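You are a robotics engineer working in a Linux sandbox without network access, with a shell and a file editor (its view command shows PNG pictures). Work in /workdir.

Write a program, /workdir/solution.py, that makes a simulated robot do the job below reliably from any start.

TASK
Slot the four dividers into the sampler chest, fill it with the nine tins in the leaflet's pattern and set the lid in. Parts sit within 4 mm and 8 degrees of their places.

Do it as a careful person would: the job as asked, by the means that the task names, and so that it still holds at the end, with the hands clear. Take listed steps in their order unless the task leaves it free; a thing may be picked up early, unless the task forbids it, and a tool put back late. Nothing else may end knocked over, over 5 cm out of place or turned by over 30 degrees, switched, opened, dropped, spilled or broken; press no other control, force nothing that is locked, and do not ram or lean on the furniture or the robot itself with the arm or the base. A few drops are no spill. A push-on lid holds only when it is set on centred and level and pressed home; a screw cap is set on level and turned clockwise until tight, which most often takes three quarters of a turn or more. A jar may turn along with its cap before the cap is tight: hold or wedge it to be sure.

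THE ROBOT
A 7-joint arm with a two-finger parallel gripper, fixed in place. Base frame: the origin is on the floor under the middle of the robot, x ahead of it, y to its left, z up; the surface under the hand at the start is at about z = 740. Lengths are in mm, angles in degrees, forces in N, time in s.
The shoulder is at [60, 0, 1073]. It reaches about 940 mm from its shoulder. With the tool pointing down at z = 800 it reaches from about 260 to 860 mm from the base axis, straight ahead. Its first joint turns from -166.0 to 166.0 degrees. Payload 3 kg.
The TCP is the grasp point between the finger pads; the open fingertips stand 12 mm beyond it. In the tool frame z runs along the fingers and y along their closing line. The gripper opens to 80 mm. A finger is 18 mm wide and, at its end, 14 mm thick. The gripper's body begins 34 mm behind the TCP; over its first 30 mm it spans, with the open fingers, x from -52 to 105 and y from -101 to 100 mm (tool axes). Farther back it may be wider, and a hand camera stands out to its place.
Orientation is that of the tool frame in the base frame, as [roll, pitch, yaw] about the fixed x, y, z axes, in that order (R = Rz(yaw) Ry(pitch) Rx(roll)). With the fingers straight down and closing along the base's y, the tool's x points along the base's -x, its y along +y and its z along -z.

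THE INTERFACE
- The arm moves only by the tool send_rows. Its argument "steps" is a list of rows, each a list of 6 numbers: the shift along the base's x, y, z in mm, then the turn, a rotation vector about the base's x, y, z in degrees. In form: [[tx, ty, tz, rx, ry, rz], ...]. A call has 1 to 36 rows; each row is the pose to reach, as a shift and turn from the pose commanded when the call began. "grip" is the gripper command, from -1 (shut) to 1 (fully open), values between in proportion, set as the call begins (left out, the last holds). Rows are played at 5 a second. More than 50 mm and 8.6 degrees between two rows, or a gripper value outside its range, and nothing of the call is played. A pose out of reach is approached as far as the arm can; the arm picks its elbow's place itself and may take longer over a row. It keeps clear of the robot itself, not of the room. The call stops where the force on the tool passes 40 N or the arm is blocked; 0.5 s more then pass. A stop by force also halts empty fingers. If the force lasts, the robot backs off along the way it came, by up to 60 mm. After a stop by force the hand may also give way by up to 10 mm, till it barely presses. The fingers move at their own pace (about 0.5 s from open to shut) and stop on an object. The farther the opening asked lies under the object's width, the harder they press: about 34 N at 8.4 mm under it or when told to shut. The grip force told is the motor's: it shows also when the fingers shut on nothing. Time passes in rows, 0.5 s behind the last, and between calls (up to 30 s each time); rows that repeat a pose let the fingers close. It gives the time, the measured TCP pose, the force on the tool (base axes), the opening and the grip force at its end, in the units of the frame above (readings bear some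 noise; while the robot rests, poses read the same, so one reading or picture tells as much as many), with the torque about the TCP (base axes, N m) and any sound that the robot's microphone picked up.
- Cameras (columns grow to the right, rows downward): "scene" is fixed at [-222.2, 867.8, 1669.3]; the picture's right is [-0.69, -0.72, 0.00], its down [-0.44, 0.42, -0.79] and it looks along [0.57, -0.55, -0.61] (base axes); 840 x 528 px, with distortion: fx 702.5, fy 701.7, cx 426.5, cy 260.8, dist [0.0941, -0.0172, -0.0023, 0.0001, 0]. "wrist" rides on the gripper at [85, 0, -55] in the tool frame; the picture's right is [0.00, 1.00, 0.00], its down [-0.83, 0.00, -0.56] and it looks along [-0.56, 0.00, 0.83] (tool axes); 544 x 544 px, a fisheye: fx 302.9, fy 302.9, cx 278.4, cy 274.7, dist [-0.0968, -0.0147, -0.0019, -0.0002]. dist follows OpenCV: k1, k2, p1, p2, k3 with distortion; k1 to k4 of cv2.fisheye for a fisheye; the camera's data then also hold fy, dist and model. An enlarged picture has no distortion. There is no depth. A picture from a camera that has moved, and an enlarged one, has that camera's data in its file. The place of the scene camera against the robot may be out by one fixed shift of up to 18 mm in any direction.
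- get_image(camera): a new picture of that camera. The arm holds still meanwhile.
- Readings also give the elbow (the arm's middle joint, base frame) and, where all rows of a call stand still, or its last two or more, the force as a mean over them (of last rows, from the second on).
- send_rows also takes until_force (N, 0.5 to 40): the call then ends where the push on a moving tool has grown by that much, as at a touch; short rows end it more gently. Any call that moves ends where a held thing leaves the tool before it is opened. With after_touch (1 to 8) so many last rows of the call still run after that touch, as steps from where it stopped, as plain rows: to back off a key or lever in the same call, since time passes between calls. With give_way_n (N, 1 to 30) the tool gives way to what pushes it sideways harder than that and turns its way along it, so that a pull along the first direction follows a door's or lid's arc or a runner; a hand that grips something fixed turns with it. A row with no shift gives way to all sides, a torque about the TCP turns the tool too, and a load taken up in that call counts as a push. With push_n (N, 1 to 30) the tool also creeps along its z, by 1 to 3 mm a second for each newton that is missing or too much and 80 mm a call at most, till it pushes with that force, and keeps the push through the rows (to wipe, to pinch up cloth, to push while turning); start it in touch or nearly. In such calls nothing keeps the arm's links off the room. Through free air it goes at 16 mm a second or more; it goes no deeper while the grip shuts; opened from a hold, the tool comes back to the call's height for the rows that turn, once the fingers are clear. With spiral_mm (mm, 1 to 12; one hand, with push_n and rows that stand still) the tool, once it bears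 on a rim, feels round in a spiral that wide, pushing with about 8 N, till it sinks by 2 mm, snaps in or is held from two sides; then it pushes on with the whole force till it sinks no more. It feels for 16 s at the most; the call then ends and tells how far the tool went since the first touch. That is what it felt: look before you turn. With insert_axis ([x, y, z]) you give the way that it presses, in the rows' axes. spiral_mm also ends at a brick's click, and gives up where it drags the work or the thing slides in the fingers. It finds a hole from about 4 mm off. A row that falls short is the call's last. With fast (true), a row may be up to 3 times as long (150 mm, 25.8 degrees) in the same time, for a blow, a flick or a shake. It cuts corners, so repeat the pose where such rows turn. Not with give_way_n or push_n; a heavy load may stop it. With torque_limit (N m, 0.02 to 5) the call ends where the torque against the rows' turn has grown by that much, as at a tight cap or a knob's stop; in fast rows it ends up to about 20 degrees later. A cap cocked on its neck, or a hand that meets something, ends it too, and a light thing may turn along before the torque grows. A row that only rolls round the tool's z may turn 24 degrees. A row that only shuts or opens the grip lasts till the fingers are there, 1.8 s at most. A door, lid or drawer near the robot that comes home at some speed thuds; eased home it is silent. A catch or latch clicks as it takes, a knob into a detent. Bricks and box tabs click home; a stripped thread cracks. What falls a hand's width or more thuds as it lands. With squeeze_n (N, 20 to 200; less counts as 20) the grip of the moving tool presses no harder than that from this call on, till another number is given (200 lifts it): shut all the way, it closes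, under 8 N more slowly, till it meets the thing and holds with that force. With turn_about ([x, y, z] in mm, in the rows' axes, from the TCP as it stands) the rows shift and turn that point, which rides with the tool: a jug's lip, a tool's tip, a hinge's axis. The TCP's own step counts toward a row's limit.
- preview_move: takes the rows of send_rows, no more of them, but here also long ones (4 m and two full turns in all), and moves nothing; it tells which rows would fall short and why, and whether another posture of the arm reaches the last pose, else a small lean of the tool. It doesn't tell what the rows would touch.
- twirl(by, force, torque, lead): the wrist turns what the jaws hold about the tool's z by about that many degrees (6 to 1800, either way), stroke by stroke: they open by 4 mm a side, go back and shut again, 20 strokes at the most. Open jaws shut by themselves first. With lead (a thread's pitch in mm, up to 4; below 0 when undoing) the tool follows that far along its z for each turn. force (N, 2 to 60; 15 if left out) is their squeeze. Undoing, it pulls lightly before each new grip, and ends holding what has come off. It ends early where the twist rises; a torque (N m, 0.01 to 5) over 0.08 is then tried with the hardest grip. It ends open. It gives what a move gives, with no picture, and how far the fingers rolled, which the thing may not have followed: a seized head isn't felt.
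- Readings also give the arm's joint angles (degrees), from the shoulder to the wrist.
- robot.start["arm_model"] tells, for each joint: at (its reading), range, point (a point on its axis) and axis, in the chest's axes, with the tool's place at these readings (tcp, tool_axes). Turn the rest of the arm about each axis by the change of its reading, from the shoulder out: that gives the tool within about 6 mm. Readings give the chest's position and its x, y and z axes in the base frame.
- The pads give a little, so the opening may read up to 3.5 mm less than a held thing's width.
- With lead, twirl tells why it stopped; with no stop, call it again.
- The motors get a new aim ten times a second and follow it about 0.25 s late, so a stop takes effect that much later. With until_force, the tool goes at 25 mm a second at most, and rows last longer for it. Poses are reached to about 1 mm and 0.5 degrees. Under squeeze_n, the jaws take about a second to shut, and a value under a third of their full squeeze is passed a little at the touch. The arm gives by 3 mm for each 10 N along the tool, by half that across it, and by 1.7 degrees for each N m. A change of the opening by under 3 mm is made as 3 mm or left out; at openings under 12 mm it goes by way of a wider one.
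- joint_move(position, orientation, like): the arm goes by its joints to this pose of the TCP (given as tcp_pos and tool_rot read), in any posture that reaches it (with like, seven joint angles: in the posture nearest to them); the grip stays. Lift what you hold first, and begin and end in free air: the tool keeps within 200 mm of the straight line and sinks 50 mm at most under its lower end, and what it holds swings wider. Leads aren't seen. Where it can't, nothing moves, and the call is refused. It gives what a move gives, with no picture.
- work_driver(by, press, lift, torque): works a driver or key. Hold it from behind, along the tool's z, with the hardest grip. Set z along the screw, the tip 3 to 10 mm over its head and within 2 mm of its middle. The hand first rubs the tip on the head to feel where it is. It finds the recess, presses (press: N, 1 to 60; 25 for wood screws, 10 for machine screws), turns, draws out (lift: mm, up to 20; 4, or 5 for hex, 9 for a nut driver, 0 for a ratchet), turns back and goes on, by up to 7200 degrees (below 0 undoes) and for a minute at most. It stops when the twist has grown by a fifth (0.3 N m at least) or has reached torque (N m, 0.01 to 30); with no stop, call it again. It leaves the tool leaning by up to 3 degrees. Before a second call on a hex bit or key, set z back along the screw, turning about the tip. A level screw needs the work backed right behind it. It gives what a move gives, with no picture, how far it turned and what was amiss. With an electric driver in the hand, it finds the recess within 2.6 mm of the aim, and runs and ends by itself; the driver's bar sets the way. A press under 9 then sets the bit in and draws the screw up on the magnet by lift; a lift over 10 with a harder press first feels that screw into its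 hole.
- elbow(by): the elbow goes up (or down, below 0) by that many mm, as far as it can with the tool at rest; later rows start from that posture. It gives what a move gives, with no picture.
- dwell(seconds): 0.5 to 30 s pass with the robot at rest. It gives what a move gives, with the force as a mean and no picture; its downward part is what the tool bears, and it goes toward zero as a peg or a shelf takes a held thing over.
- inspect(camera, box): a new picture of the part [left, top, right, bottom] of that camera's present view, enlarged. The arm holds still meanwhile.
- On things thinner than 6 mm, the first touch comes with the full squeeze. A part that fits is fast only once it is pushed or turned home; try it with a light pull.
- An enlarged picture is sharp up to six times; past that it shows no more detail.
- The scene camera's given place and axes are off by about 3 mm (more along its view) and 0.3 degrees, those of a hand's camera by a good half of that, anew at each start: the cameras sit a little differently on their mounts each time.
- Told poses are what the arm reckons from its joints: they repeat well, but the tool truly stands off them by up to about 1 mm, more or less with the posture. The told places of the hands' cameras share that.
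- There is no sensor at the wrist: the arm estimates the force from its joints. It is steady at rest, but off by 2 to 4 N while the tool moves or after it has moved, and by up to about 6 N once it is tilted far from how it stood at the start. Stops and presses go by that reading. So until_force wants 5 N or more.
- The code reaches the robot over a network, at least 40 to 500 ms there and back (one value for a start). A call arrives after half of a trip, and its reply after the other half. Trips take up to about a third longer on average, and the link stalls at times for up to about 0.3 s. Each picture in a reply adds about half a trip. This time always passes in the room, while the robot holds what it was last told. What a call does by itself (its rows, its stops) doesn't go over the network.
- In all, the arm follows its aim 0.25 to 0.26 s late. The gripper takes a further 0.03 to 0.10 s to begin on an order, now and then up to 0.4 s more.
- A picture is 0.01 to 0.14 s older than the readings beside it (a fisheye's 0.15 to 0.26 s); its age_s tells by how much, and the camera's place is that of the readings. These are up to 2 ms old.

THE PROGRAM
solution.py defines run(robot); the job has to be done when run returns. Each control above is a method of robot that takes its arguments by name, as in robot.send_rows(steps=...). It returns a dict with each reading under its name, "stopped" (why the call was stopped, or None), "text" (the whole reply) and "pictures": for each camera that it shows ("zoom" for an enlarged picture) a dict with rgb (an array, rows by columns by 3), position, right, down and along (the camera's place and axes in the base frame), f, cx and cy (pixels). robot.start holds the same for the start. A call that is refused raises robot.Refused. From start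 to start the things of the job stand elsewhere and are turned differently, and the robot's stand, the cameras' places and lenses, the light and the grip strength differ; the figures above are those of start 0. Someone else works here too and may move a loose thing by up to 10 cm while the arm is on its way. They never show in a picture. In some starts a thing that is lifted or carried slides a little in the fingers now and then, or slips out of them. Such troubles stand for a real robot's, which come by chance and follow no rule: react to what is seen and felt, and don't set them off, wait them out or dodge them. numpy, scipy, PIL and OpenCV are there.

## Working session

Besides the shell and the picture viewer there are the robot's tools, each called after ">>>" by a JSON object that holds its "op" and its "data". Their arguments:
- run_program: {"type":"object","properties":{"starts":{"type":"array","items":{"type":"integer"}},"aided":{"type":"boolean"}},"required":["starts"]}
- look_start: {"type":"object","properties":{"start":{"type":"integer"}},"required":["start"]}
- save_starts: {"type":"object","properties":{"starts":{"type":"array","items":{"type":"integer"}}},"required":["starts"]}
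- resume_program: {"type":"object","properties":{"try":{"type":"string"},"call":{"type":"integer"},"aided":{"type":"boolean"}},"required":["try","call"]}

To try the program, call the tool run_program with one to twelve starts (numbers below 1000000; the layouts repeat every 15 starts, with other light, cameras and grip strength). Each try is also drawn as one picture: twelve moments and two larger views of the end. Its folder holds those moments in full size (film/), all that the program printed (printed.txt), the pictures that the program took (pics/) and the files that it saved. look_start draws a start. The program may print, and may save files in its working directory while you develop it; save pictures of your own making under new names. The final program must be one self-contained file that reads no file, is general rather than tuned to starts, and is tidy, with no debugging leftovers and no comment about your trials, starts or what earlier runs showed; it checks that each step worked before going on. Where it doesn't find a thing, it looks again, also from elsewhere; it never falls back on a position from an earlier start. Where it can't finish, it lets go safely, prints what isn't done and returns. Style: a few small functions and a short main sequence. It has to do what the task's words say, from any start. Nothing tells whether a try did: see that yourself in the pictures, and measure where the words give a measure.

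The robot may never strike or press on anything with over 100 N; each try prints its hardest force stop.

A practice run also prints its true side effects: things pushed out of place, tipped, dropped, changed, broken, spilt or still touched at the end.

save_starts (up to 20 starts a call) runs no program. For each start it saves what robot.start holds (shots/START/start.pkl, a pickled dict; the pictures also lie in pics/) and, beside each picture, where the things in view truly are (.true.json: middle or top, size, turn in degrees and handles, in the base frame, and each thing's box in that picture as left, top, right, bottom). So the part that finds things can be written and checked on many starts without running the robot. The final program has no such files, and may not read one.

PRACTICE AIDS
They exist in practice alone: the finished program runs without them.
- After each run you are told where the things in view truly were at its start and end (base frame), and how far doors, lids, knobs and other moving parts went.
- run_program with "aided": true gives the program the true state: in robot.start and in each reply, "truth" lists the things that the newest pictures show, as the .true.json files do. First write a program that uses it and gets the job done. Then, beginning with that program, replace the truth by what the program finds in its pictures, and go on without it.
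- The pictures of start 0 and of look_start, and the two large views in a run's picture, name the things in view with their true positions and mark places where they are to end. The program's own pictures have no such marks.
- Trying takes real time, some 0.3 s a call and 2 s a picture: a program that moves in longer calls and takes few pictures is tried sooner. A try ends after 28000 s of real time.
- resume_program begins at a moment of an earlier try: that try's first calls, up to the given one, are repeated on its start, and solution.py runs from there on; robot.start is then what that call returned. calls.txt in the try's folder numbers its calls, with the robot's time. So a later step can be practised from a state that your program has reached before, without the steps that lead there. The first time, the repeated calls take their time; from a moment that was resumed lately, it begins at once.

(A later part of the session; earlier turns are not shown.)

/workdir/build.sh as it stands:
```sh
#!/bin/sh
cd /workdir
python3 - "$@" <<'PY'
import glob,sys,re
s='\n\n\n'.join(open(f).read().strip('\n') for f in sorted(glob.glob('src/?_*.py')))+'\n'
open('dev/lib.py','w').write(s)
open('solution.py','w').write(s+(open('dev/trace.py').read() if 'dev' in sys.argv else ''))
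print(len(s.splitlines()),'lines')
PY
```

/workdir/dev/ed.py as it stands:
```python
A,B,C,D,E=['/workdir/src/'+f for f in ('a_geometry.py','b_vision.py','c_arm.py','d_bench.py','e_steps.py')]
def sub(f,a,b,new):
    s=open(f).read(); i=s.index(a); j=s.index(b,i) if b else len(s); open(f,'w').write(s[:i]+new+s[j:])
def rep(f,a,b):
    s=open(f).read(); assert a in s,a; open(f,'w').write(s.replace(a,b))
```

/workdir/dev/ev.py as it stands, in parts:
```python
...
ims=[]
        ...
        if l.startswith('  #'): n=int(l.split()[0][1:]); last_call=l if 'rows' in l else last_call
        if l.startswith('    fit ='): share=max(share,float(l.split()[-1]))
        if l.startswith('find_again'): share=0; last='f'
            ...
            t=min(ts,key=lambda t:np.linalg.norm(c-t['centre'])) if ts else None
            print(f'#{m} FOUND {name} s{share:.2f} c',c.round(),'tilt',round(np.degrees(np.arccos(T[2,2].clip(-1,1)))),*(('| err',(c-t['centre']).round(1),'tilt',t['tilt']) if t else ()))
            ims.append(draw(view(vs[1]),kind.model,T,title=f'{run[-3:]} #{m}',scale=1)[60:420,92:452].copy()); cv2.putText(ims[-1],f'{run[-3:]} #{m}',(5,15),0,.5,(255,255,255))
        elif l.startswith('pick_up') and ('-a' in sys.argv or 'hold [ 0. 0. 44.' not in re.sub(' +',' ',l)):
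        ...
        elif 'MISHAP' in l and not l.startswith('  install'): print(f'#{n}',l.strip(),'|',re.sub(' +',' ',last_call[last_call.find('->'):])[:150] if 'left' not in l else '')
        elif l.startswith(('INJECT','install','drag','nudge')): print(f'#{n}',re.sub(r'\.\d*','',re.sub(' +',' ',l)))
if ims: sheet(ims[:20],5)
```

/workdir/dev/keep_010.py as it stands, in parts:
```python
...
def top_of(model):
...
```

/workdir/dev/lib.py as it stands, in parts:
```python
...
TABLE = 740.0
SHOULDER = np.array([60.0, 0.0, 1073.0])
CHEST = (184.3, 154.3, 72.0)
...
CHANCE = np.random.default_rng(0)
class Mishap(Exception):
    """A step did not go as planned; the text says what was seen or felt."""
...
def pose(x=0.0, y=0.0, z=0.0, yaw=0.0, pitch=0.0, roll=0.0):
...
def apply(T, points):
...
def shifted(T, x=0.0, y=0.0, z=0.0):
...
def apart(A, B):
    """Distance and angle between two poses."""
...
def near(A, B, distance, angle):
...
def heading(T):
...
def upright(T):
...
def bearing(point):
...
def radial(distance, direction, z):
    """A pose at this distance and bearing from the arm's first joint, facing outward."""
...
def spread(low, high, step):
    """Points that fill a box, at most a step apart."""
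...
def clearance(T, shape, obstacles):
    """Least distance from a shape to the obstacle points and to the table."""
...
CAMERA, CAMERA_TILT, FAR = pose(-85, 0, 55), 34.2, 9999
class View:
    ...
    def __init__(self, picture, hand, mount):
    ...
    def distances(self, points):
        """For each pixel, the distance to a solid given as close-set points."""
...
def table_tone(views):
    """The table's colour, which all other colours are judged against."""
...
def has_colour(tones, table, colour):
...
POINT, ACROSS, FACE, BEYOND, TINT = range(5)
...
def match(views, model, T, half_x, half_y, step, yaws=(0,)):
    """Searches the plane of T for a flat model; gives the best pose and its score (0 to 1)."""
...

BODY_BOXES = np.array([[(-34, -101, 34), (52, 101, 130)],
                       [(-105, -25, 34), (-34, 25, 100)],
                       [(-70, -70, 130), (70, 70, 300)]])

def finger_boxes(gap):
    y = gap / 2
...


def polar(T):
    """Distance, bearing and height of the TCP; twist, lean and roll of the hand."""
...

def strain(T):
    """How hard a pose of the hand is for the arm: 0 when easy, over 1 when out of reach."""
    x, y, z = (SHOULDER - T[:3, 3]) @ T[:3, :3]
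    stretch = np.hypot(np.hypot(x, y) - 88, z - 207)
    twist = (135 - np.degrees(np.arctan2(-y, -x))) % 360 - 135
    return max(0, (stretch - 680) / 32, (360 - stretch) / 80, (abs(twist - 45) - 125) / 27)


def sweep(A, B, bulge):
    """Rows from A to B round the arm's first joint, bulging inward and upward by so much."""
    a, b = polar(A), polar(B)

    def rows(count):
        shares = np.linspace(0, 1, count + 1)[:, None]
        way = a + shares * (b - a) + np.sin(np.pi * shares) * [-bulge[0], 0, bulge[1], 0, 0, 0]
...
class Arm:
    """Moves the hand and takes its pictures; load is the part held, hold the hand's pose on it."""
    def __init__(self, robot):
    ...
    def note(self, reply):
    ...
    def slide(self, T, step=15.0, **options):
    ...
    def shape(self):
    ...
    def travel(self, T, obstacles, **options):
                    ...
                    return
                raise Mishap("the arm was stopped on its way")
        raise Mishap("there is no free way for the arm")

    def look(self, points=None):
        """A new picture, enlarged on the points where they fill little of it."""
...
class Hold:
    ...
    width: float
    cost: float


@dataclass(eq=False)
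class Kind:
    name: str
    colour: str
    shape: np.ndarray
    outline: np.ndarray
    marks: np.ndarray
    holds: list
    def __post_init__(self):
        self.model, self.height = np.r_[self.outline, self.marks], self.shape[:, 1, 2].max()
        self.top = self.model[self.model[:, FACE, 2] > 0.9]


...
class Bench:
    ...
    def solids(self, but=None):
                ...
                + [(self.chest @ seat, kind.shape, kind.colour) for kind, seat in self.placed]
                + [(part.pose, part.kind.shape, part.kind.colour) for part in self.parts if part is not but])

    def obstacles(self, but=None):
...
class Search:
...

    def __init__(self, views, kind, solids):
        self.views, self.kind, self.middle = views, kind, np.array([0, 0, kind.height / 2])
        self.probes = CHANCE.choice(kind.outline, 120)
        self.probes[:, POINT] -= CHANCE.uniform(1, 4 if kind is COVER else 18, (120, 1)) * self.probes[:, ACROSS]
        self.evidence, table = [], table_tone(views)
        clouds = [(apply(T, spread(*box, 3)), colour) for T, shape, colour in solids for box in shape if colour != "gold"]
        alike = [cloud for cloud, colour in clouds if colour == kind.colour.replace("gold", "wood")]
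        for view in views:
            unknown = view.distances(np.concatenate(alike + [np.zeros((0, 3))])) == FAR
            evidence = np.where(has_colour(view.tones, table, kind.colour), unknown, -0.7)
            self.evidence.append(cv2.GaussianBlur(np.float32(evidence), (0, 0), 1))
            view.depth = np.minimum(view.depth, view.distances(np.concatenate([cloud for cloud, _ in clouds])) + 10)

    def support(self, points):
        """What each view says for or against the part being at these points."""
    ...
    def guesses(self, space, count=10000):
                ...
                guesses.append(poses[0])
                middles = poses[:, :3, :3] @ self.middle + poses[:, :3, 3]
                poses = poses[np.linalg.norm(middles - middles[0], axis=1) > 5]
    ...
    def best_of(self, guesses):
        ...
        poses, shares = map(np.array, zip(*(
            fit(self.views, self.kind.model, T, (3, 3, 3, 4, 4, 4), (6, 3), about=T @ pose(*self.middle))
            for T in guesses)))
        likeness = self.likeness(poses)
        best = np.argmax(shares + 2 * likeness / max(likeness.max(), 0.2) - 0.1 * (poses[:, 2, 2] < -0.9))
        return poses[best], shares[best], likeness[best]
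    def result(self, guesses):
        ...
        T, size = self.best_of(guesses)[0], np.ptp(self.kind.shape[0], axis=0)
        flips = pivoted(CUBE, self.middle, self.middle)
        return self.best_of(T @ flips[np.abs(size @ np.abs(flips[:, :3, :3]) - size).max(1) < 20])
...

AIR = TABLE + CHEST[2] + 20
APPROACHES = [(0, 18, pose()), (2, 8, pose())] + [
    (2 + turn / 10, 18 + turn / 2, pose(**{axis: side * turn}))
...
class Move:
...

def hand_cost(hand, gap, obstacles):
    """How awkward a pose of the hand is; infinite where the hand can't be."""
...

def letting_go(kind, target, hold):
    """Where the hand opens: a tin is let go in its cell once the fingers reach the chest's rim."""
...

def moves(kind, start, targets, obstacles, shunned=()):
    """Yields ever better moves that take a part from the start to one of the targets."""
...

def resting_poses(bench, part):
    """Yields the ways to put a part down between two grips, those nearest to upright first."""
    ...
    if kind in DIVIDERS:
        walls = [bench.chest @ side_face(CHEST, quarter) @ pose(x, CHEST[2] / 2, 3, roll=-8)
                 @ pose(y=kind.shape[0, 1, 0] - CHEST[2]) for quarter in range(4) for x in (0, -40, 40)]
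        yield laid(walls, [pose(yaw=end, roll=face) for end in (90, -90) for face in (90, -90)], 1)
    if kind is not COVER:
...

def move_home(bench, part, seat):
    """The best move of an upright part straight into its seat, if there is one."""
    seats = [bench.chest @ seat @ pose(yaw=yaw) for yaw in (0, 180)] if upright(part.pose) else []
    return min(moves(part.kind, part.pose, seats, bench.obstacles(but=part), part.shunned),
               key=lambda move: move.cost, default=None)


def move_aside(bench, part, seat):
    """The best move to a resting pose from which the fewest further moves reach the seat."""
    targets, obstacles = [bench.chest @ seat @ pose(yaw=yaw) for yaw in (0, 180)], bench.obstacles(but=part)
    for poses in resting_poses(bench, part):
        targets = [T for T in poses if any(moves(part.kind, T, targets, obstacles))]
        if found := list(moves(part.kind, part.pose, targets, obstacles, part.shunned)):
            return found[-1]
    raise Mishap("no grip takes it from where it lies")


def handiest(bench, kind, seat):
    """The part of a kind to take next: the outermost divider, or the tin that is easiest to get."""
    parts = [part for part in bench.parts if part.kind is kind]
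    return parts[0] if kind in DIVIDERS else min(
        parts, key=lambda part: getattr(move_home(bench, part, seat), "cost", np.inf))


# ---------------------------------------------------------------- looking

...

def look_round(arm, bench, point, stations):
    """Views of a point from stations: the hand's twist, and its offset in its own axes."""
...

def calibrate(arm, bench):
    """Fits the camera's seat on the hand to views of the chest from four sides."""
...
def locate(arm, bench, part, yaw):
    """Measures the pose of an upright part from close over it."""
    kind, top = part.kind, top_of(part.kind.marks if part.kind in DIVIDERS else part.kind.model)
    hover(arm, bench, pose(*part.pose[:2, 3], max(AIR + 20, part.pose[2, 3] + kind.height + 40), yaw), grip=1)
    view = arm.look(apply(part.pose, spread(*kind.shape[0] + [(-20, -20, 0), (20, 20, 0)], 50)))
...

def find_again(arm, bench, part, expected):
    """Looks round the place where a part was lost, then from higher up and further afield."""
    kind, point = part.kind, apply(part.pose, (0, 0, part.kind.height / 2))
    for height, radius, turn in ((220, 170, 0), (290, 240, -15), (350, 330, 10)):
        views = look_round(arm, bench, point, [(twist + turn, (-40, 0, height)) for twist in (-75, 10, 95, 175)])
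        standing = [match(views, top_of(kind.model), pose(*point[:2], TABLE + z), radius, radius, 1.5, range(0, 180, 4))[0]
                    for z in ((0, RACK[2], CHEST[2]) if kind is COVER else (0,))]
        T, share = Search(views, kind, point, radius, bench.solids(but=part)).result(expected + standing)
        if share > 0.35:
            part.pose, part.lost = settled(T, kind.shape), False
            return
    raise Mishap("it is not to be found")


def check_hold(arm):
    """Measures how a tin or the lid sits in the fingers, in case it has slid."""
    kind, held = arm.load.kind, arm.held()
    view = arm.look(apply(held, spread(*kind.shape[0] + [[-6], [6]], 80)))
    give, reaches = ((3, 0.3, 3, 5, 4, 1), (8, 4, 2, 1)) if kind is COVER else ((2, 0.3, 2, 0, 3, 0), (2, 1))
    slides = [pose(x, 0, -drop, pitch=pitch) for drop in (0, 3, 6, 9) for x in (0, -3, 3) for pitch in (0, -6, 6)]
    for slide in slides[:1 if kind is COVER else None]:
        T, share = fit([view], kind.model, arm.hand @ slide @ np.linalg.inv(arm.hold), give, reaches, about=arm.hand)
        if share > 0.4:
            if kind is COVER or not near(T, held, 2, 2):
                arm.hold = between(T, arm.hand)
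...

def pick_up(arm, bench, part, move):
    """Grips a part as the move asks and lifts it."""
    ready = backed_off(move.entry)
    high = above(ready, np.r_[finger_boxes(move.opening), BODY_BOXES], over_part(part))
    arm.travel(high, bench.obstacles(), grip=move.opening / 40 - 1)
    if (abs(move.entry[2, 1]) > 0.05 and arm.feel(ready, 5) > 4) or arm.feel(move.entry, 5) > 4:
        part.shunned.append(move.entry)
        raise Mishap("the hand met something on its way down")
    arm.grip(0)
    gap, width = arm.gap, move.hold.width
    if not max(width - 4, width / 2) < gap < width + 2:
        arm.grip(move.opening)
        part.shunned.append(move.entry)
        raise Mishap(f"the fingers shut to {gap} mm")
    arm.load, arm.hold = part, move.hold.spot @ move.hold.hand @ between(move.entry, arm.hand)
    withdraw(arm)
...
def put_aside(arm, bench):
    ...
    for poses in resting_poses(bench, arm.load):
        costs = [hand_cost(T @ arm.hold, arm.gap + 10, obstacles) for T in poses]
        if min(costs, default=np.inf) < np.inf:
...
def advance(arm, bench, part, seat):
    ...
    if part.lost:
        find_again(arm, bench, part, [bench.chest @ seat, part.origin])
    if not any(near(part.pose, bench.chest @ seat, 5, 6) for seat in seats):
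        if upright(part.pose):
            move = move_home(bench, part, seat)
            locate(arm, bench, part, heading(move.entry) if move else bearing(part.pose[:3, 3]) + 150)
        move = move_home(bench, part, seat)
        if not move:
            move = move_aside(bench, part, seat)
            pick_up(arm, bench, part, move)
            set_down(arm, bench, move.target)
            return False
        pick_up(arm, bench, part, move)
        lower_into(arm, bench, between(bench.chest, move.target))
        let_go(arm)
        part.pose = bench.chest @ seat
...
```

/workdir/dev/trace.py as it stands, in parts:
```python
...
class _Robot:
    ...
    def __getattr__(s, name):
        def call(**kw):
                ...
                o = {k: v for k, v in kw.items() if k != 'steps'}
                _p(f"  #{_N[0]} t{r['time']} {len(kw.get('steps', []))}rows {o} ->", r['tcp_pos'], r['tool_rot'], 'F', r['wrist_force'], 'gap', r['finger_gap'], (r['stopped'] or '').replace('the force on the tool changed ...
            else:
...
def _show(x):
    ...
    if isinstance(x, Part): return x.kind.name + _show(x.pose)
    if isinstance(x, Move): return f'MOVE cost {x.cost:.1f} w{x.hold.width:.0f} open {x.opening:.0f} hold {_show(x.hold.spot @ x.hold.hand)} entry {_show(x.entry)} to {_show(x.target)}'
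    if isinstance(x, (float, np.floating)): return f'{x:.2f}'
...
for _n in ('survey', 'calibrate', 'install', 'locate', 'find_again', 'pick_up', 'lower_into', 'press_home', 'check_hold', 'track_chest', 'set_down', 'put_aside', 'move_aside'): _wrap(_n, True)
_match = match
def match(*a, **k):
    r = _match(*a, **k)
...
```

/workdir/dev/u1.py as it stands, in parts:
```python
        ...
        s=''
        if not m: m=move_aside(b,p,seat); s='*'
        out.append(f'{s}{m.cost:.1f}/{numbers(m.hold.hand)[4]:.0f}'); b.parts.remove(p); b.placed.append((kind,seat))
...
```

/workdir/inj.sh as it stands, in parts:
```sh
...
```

```bash
cd /workdir; cat > /tmp/e1.py <<'EOF'
from ed import *
# ---- arm
sub(C,'def finger_boxes','def polar','''def finger_boxes(gap, stroke=0):
    """The fingers at an opening, with the room that each sweeps as it opens by a stroke."""
    y = gap / 2
    one = np.array([[(-9, y, -12), (9, y + stroke + 14, 11)], [(-11, y + 3, 11), (11, y + stroke + 30, 34)]])
    return np.concatenate([one, np.sort(one * [1, -1, 1], axis=1)])


''')
sub(C,'def strain','def sweep','''def strain(T):
    """How hard a pose of the hand is for the arm: 0 when easy, over 1 when out of reach."""
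    inward = (SHOULDER - T[:3, 3]) @ T[:3, :2]
    wrist = apply(T, (*88 * inward / np.hypot(*inward), 207)) - SHOULDER
    stretch, outward = np.linalg.norm(wrist), wrist[:2] / np.hypot(*wrist[:2])
    spanned = np.clip((stretch ** 2 + FOREARM ** 2 - UPPER_ARM ** 2) / (2 * stretch * FOREARM), -1, 1)
    slope = np.arccos(spanned) - np.arcsin(wrist[2] / stretch) + 0.21
    x, y = np.r_[np.cos(slope) * outward, -np.sin(slope)] @ T[:3, :2]
    bend = np.r_[np.sin(slope) * outward, np.cos(slope)] @ T[:3, 2]
    twist = (135 - np.degrees(np.arctan2(y, x))) % 360 - 135
    return max(0, (stretch - 680) / 32, (360 - stretch) / 80, (abs(twist - 45) - 125) / 27, (0.3 - bend) / 0.18)


''')
rep(C,'BODY_BOXES = np','UPPER_ARM, FOREARM = 326.6, 392.8\nBODY_BOXES = np')
rep(C,'''                    return
                raise Mishap("the arm was stopped on its way")
        raise Mishap("there is no free way for the arm")
''','''                    return
                break
        self.untangle()
        raise Mishap("the arm has no free way")

    def untangle(self):
        """Rises, and goes by the joints to a plain posture high over the table."""
        self.slide(self.over(self.aim, TABLE + 330))
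        direction = bearing(self.hand[:3, 3])
        self.note(self.robot.joint_move(position=radial(480, direction, TABLE + 400)[:3, 3].tolist(),
                                        orientation=[180, 0, direction - 180], like=[direction, 0, 0, 110, 0, 70, 0]))
        self.aim = self.hand
''')
# ---- bench
rep(D,'for part in self.parts if part is not but])','\n                   for part in self.parts if part is not but and not part.lost])')
rep(D,'part.kind.colour) \n','part.kind.colour)\n')
rep(D,'''        self.top = self.model[self.model[:, FACE, 2] > 0.9]
''','''        self.top, self.middle = self.model[self.model[:, FACE, 2] > 0.9], np.array([0, 0, self.height / 2])
''')
sub(D,'    def __init__(self, views, kind, solids):','    def support','''    def __init__(self, views, kind, solids):
        self.views, self.kind, self.probes = views, kind, CHANCE.choice(kind.outline, 120)
        self.probes[:, POINT] -= CHANCE.uniform(1, 4 if kind is COVER else 18, (120, 1)) * self.probes[:, ACROSS]
        self.evidence, table = [], table_tone(views)
        clouds = [(apply(T, spread(*box, 3)), colour) for T, shape, colour in solids for box in shape if colour != "gold"]
        alike = [cloud for cloud, colour in clouds if colour == kind.colour.replace("gold", "wood")]
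        for view in views:
            unknown = view.distances(np.concatenate(alike + [np.zeros((0, 3))])) == FAR
            coloured = ndimage.grey_closing(has_colour(view.tones, table, kind.colour), int(view.lens["f"] / 60))
            self.evidence.append(cv2.GaussianBlur(np.float32(np.where(coloured, unknown, -0.7)), (0, 0), 1))
            view.depth = np.minimum(view.depth, view.distances(np.concatenate([cloud for cloud, _ in clouds])) + 10)

''')
s=open(D).read(); s=s.replace('@ self.middle','@ self.kind.middle').replace('pose(*self.middle)','pose(*self.kind.middle)').replace('CUBE, self.middle, self.middle','CUBE, self.kind.middle, self.kind.middle').replace('shares + 2 * likeness','shares + 0.6 * likeness'); open(D,'w').write(s)
# ---- planner
sub(E,'def hand_cost','def letting_go','''def hand_cost(hand, width, opening, obstacles):
    """How awkward a pose of the hand is for taking or leaving a part; infinite where it can't be."""
    effort = max(strain(hand), strain(hand + np.outer((0, 0, 80, 0), (0, 0, 0, 1))))
    if hand[2, 2] < 0.5 or effort > 1:
        return np.inf
    fingers = clearance(shifted(hand, z=4), finger_boxes(width, (opening - width) / 2), obstacles)
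    body = clearance(hand, BODY_BOXES, obstacles)
    if fingers < 2 or body < 4:
        return np.inf
    return 2 * effort ** 2 + 2 / fingers + 12 / body + abs(polar(hand)[3]) / 400


''')
sub(E,'def moves(','def resting_poses','''def best_move(kind, start, goals, obstacles, shunned=()):
    """The cheapest move from the start to a goal (a pose, and what it costs to go on from there)."""
    best, least = Move(np.inf), min((onward for _, onward in goals), default=np.inf)
    for hold in itertools.takewhile(lambda hold: hold.cost + least < best.cost, kind.holds):
        grasp = hold.spot @ hold.hand
        if start[2] @ grasp[:, 2] < 0.2 or not any(T[2] @ grasp[:, 2] > 0.5 for T, _ in goals):
            continue
        for cost, margin, skew in APPROACHES:
            entry, opening = start @ hold.spot @ skew @ hold.hand, min(hold.width + margin, 80)
            cost += hold.cost + sum(5 * np.exp(-np.hypot(*apart(entry, T)) / 20) for T in shunned)
            if cost + least < best.cost and (cost := cost + hand_cost(entry, hold.width, opening, obstacles)) < np.inf:
                for T, onward in goals:
                    if cost + onward < best.cost and T[2] @ grasp[:, 2] > 0.5:
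                        total = cost + onward + hand_cost(letting_go(kind, T, grasp), hold.width, hold.width + 10, obstacles)
                        best = min(best, Move(total, hold, entry, opening, T), key=by_cost)
                break
    return best


''')
sub(E,'def move_home','# ---------------------------------------------------------------- looking','''def move_home(bench, part, seat):
    """The best move of an upright part straight into its seat."""
    seats = [(bench.chest @ seat @ pose(yaw=yaw), 0) for yaw in (0, 180) if upright(part.pose)]
    return best_move(part.kind, part.pose, seats, bench.obstacles(but=part), part.shunned)


def move_aside(bench, part, seat):
    """The move to a resting pose that begins the cheapest series of moves to the seat."""
    goals, best = [(bench.chest @ seat @ pose(yaw=yaw), 0) for yaw in (0, 180)], Move(np.inf)
    obstacles = bench.obstacles(but=part)
    for poses in resting_poses(bench, part):
        if any(onward + 3 * REGRIP < best.cost for _, onward in goals):
            costs = [best_move(part.kind, T, goals, obstacles).cost + REGRIP for T in poses]
            goals = sorted(zip(poses, costs), key=lambda goal: goal[1])
            best = min(best, best_move(part.kind, part.pose, goals, obstacles, part.shunned), key=by_cost)
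    return best


def handiest(bench, kind, seat):
    """The part of a kind to take next: the outermost divider, or the tin that is easiest to get."""
    parts = [part for part in bench.parts if part.kind is kind]
    return parts[0] if kind in DIVIDERS else min(parts, key=lambda part: move_home(bench, part, seat).cost)


''')
rep(E,'''    cost: float
    hold: Hold
    entry: np.ndarray
    opening: float
    target: np.ndarray
''','''    cost: float
    hold: Hold = None
    entry: np.ndarray = None
    opening: float = None
    target: np.ndarray = None


def by_cost(move):
    return move.cost
''')
rep(E,'AIR = TABLE + CHEST[2] + 20\n','AIR, REGRIP = TABLE + CHEST[2] + 20, 3\n')
rep(E,'CHEST[2] / 2, 3, roll=-8)','CHEST[2] / 2, 2.5, roll=-7)')
rep(E,'for face in (90, -90)], 1)','for face in (90, -90)], 0.5)')
rep(E,'arm.gap + 10, obstacles','arm.gap, arm.gap + 10, obstacles')
# ---- looking
sub(E,'def look_round','def calibrate','''def look_round(arm, bench, point, stations, subject=None):
    """Views of a point from stations: the hand's twist, and its offset in its own axes."""
    views = []
    for twist, offset in stations:
        hover(arm, bench, pose(*point[:2], TABLE, bearing(point) + twist) @ pose(*offset), grip=1)
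        views.append(arm.look(subject))
    return views


''')
rep(E,'''    kind, top = part.kind, top_of(part.kind.marks if part.kind in DIVIDERS else part.kind.model)
''','''    kind, top = part.kind, part.kind.top
''')
sub(E,'def find_again','def check_hold','''def find_again(arm, bench, part, expected):
    """Looks round the place where a part was lost, then from higher up and further afield."""
    kind, point = part.kind, apply(part.pose, part.kind.middle)
    withdraw(arm, TABLE + 190)
    for height, radius, turn in ((220, 170, 0), (290, 240, -15), (350, 330, 10)):
        stations = [(twist + turn, (-40, 0, height)) for twist in (-75, 10, 95, 175)]
        views = look_round(arm, bench, point, stations)
        bench.refresh(views)
        space = point * [1, 1, 0] + spread((-radius, -radius, TABLE + 2), (radius, radius, TABLE + 130), 4)
        space = space[spatial.KDTree(bench.fixtures[:, :2]).query(space[:, :2], distance_upper_bound=15)[0] > 15]
        standing = match(views, kind.top, pose(*point[:2], TABLE), radius, radius, 1.5, range(0, 180, 3))[0]
        search = Search(views, kind, bench.solids())
        T, _, likeness = search.best_of(search.guesses(space) + [standing] + expected)
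        if likeness > 0.02:
            subject = apply(T, spread(*kind.shape[0] + [[-20], [20]], 60))
            views = look_round(arm, bench, apply(T, kind.middle), stations[::-1], subject)
            T, share, likeness = Search(views, kind, bench.solids(), search.table).result([T])
            if share > 0.3 and likeness > 0.02:
                part.pose, part.lost = settled(T, kind.shape), False
                return
    raise Mishap("it is not to be found")


''')
rep(D,'def __init__(self, views, kind, solids):','def __init__(self, views, kind, solids, table=None):')
rep(D,'self.evidence, table = [], table_tone(views)','self.evidence, self.table = [], table_tone(views) if table is None else table')
rep(D,'has_colour(view.tones, table, kind.colour)','has_colour(view.tones, self.table, kind.colour)')
sub(E,'''    if not any(near(part.pose, bench.chest @ seat, 5, 6)''','''        pick_up(arm, bench, part, move)
        lower_into''','''    if not any(near(part.pose, bench.chest @ seat, 5, 6) for seat in seats):
        if upright(part.pose):
            move = move_home(bench, part, seat)
            locate(arm, bench, part, heading(move.entry) if move.hold else bearing(part.pose[:3, 3]) + 150)
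        move = move_home(bench, part, seat)
        if not move.hold:
            move = move_aside(bench, part, seat)
            if not move.hold:
                raise Mishap("no grip takes it from where it lies")
            pick_up(arm, bench, part, move)
            set_down(arm, bench, move.target)
            return False
''')
rep(E,'[bench.chest @ seat, part.origin])','[bench.chest @ seat, part.origin, part.pose])')
rep(E,'''    ready = backed_off(move.entry)
''','''    ready = backed_off(move.entry)
    part.shunned.append(move.entry)
''')
rep(E,'''        part.shunned.append(move.entry)
        raise Mishap("the hand met''','''        raise Mishap("the hand met''')
rep(E,'''        part.shunned.append(move.entry)
        raise Mishap(f"the fingers''','''        raise Mishap(f"the fingers''')
rep(E,'''    if not max(width - 4, width / 2) < gap < width + 2:''','''    slack = 2 + apart(move.entry, part.pose @ move.hold.spot @ move.hold.hand)[1] / 5
    if not max(width - 4, width / 2) < gap < width + slack:''')
rep(E,'''    arm.load, arm.hold = part,''','''    part.shunned.pop()
    arm.load, arm.hold = part,''')
EOF
PYTHONPATH=dev python3 /tmp/e1.py && ./build.sh && cd dev && python3 -c "
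from lib import *
for k in DIVIDERS: print(len(k.top), np.unique(k.top[:,0,2]))
" && sed -i 's/if not m: m=/if not m.hold: m=/' u1.py && timeout 560 python3 u1.py
```

```text
1252 lines
126 [52.]
106 [52.]
import 1.737311601638794 [2200, 2208, 3752, 3752, 3752, 338]
30 yrgryrgry 4s err 3.3 bare 602 plan 1s 2.3/0 2.3/0 2.1/0 1.7/0 1.2/0 1.1/0 1.0/0 1.2/0 1.0/0 1.6/12 0.9/0 1.6/0 1.7/12 2.2/22
31 yrgryrgry 4s err 3.3 bare 597 plan 4s 3.3/0 2.3/0 2.3/0 4.9/0 1.2/0 2.2/12 3.3/30 0.7/0 1.2/0 4.7/12 1.4/0 3.4/-30 2.2/12 6.0/38
33 yrgryrgry 4s err 4.0 bare 564 plan 1s 2.4/0 2.4/0 2.2/0 1.9/0 1.9/0 0.9/0 1.6/0 0.9/0 2.0/12 1.1/0 1.9/0 1.5/0 3.3/-22 1.3/0
34 yrgryrgry 4s err 7.1 bare 836 plan 1s 2.4/0 2.4/0 2.2/0 1.7/0 1.3/0 0.8/0 0.8/0 0.8/0 1.6/0 1.7/12 1.7/0 1.6/0 3.0/0 1.6/12
36 yrgryrgry 4s err 3.3 bare 387 plan 2s 2.3/0 2.3/0 2.4/0 2.1/0 1.1/0 1.1/0 1.2/0 0.9/0 1.0/0 1.1/0 1.3/0 1.4/0 8.4/30 3.0/30
40 yrgryrgry 3s err 3.4 bare 682 plan 2s 2.2/0 2.2/0 2.4/0 1.9/0 1.5/0 1.2/0 1.0/0 1.0/0 1.1/0 1.1/0 1.8/0 0.8/0 5.8/12 2.2/22
45 yrgryrgry 4s err 2.7 bare 435 plan 1s 2.3/0 2.3/0 2.1/0 1.7/0 1.2/0 1.1/0 1.0/0 1.2/0 1.0/0 1.5/12 0.9/0 1.6/0 1.6/12 2.2/22
46 yrgryrgry 4s err 2.4 bare 599 plan 4s 3.2/0 2.3/0 2.3/0 4.9/0 1.2/0 2.2/12 3.4/22 0.7/0 1.2/0 4.7/12 1.4/0 4.0/22 2.2/12 6.0/38
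47 yrgryrgry 3s err 3.1 bare 601 plan 1s 2.3/0 2.3/0 2.2/0 1.7/0 1.3/0 1.1/0 1.4/0 0.8/0 1.3/0 1.1/0 1.3/0 1.3/0 1.4/12 3.1/30
48 yrgryrgry 4s err 2.6 bare 647 plan 1s 2.4/0 2.4/0 2.2/0 1.9/0 1.9/0 0.9/0 1.5/0 0.9/0 1.8/0 1.1/0 1.9/0 1.5/0 3.1/-22 1.5/0
49 yrgryrgry 4s err 3.9 bare 678 plan 1s 2.4/0 2.4/0 2.2/0 1.7/0 1.3/0 0.8/0 0.8/0 0.8/0 1.6/0 1.7/12 1.8/0 1.5/0 3.0/0 1.6/12
50 yrgryrgry 4s err 5.7 bare 928 plan 1s 2.2/0 2.2/0 2.3/0 1.9/0 1.3/0 1.2/0 0.9/0 1.2/0 0.8/0 1.1/0 2.2/12 1.8/0 1.4/0 1.4/0
51 yrgryrgry 4s err 4.9 bare 413 plan 1s 2.3/0 2.3/0 2.4/0 2.1/0 1.0/0 1.1/0 1.2/0 0.9/0 1.2/0 1.1/0 1.5/0 1.4/0 4.8/45 3.0/30
52 yrgryrgry 4s err 3.8 bare 522 plan 1s 2.4/0 2.4/0 2.2/0 2.0/0 1.2/0 0.9/0 1.2/0 1.3/0 0.7/0 1.9/0 1.5/0 1.8/0 1.8/0 1.7/12
53 yrgryrgry 4s err 3.8 bare 734 plan 1s 2.3/0 2.3/0 2.2/0 1.8/0 1.2/0 1.1/0 1.1/0 1.3/0 1.0/0 1.8/0 1.0/0 2.8/22 0.9/0 4.3/30
54 yrgryrgry 4s err 2.0 bare 689 plan 1s 2.7/0 2.3/0 2.1/0 1.7/0 1.2/0 0.9/0 1.2/0 1.0/0 1.2/0 1.1/0 1.8/0 1.6/0 1.6/0 3.0/30
56 yrgryrgry 4s err 2.5 bare 753 plan 1s 2.2/0 2.2/0 2.3/0 1.8/0 1.9/0 1.2/0 1.0/0 1.0/0 2.8/-12 1.0/0 1.2/0 0.8/0 3.0/0 2.5/22
57 yrgryrgry 4s err 3.3 bare 593 plan 1s 2.4/0 2.4/0 2.2/0 1.9/0 1.0/0 1.0/0 1.2/0 1.1/0 1.0/0 1.2/0 1.3/0 1.6/0 1.0/0 1.6/12
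```

```bash
cd /workdir; python3 - <<'EOF'
s=open('dev/trace.py').read()
s=s.replace("    if isinstance(x, Move): return","    if isinstance(x, Move) and x.hold is None: return 'NOMOVE'\n    if isinstance(x, Move): return")
s=s.replace("_match = match\n","""_best = Search.best_of
def _best2(s, g):
    r = _best(s, g); _p('    best_of', len(g), '=', _show(r)); return r
Search.best_of = _best2
_unt = Arm.untangle
def _unt2(s):
    _p('UNTANGLE'); return _unt(s)
Arm.untangle = _unt2
_match = match
""")
s=s.replace("'gap', r['finger_gap'],","'gap', r['finger_gap'], 'J', np.int32(r['joint angles'])[4:],")
open('dev/trace.py','w').write(s)
s=open('dev/ev.py').read()
s=s.replace("if l.startswith('    fit ='): share=max(share,float(l.split()[-1]))","if l.startswith('    best_of'): share=float(l.split()[-2]); like=float(l.split()[-1])").replace("s{share:.2f} c","s{share:.2f} l{like:.2f} c").replace("'drag','nudge'","'drag','nudge','UNTANGLE'")
s=s.replace("title=f'{run[-3:]} #{m}',scale=1)[60:420,92:452].copy())","scale=1)); ims[-1]=cv2.resize(ims[-1],(360,360),interpolation=cv2.INTER_AREA)")
open('dev/ev.py','w').write(s)
EOF
./inj.sh "CHANCES=dict(divider=0.6,tin=1,lid=1); ROWS=(2,10); STEPS=(0,1,2,3)"
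```

```text
1252 lines
```

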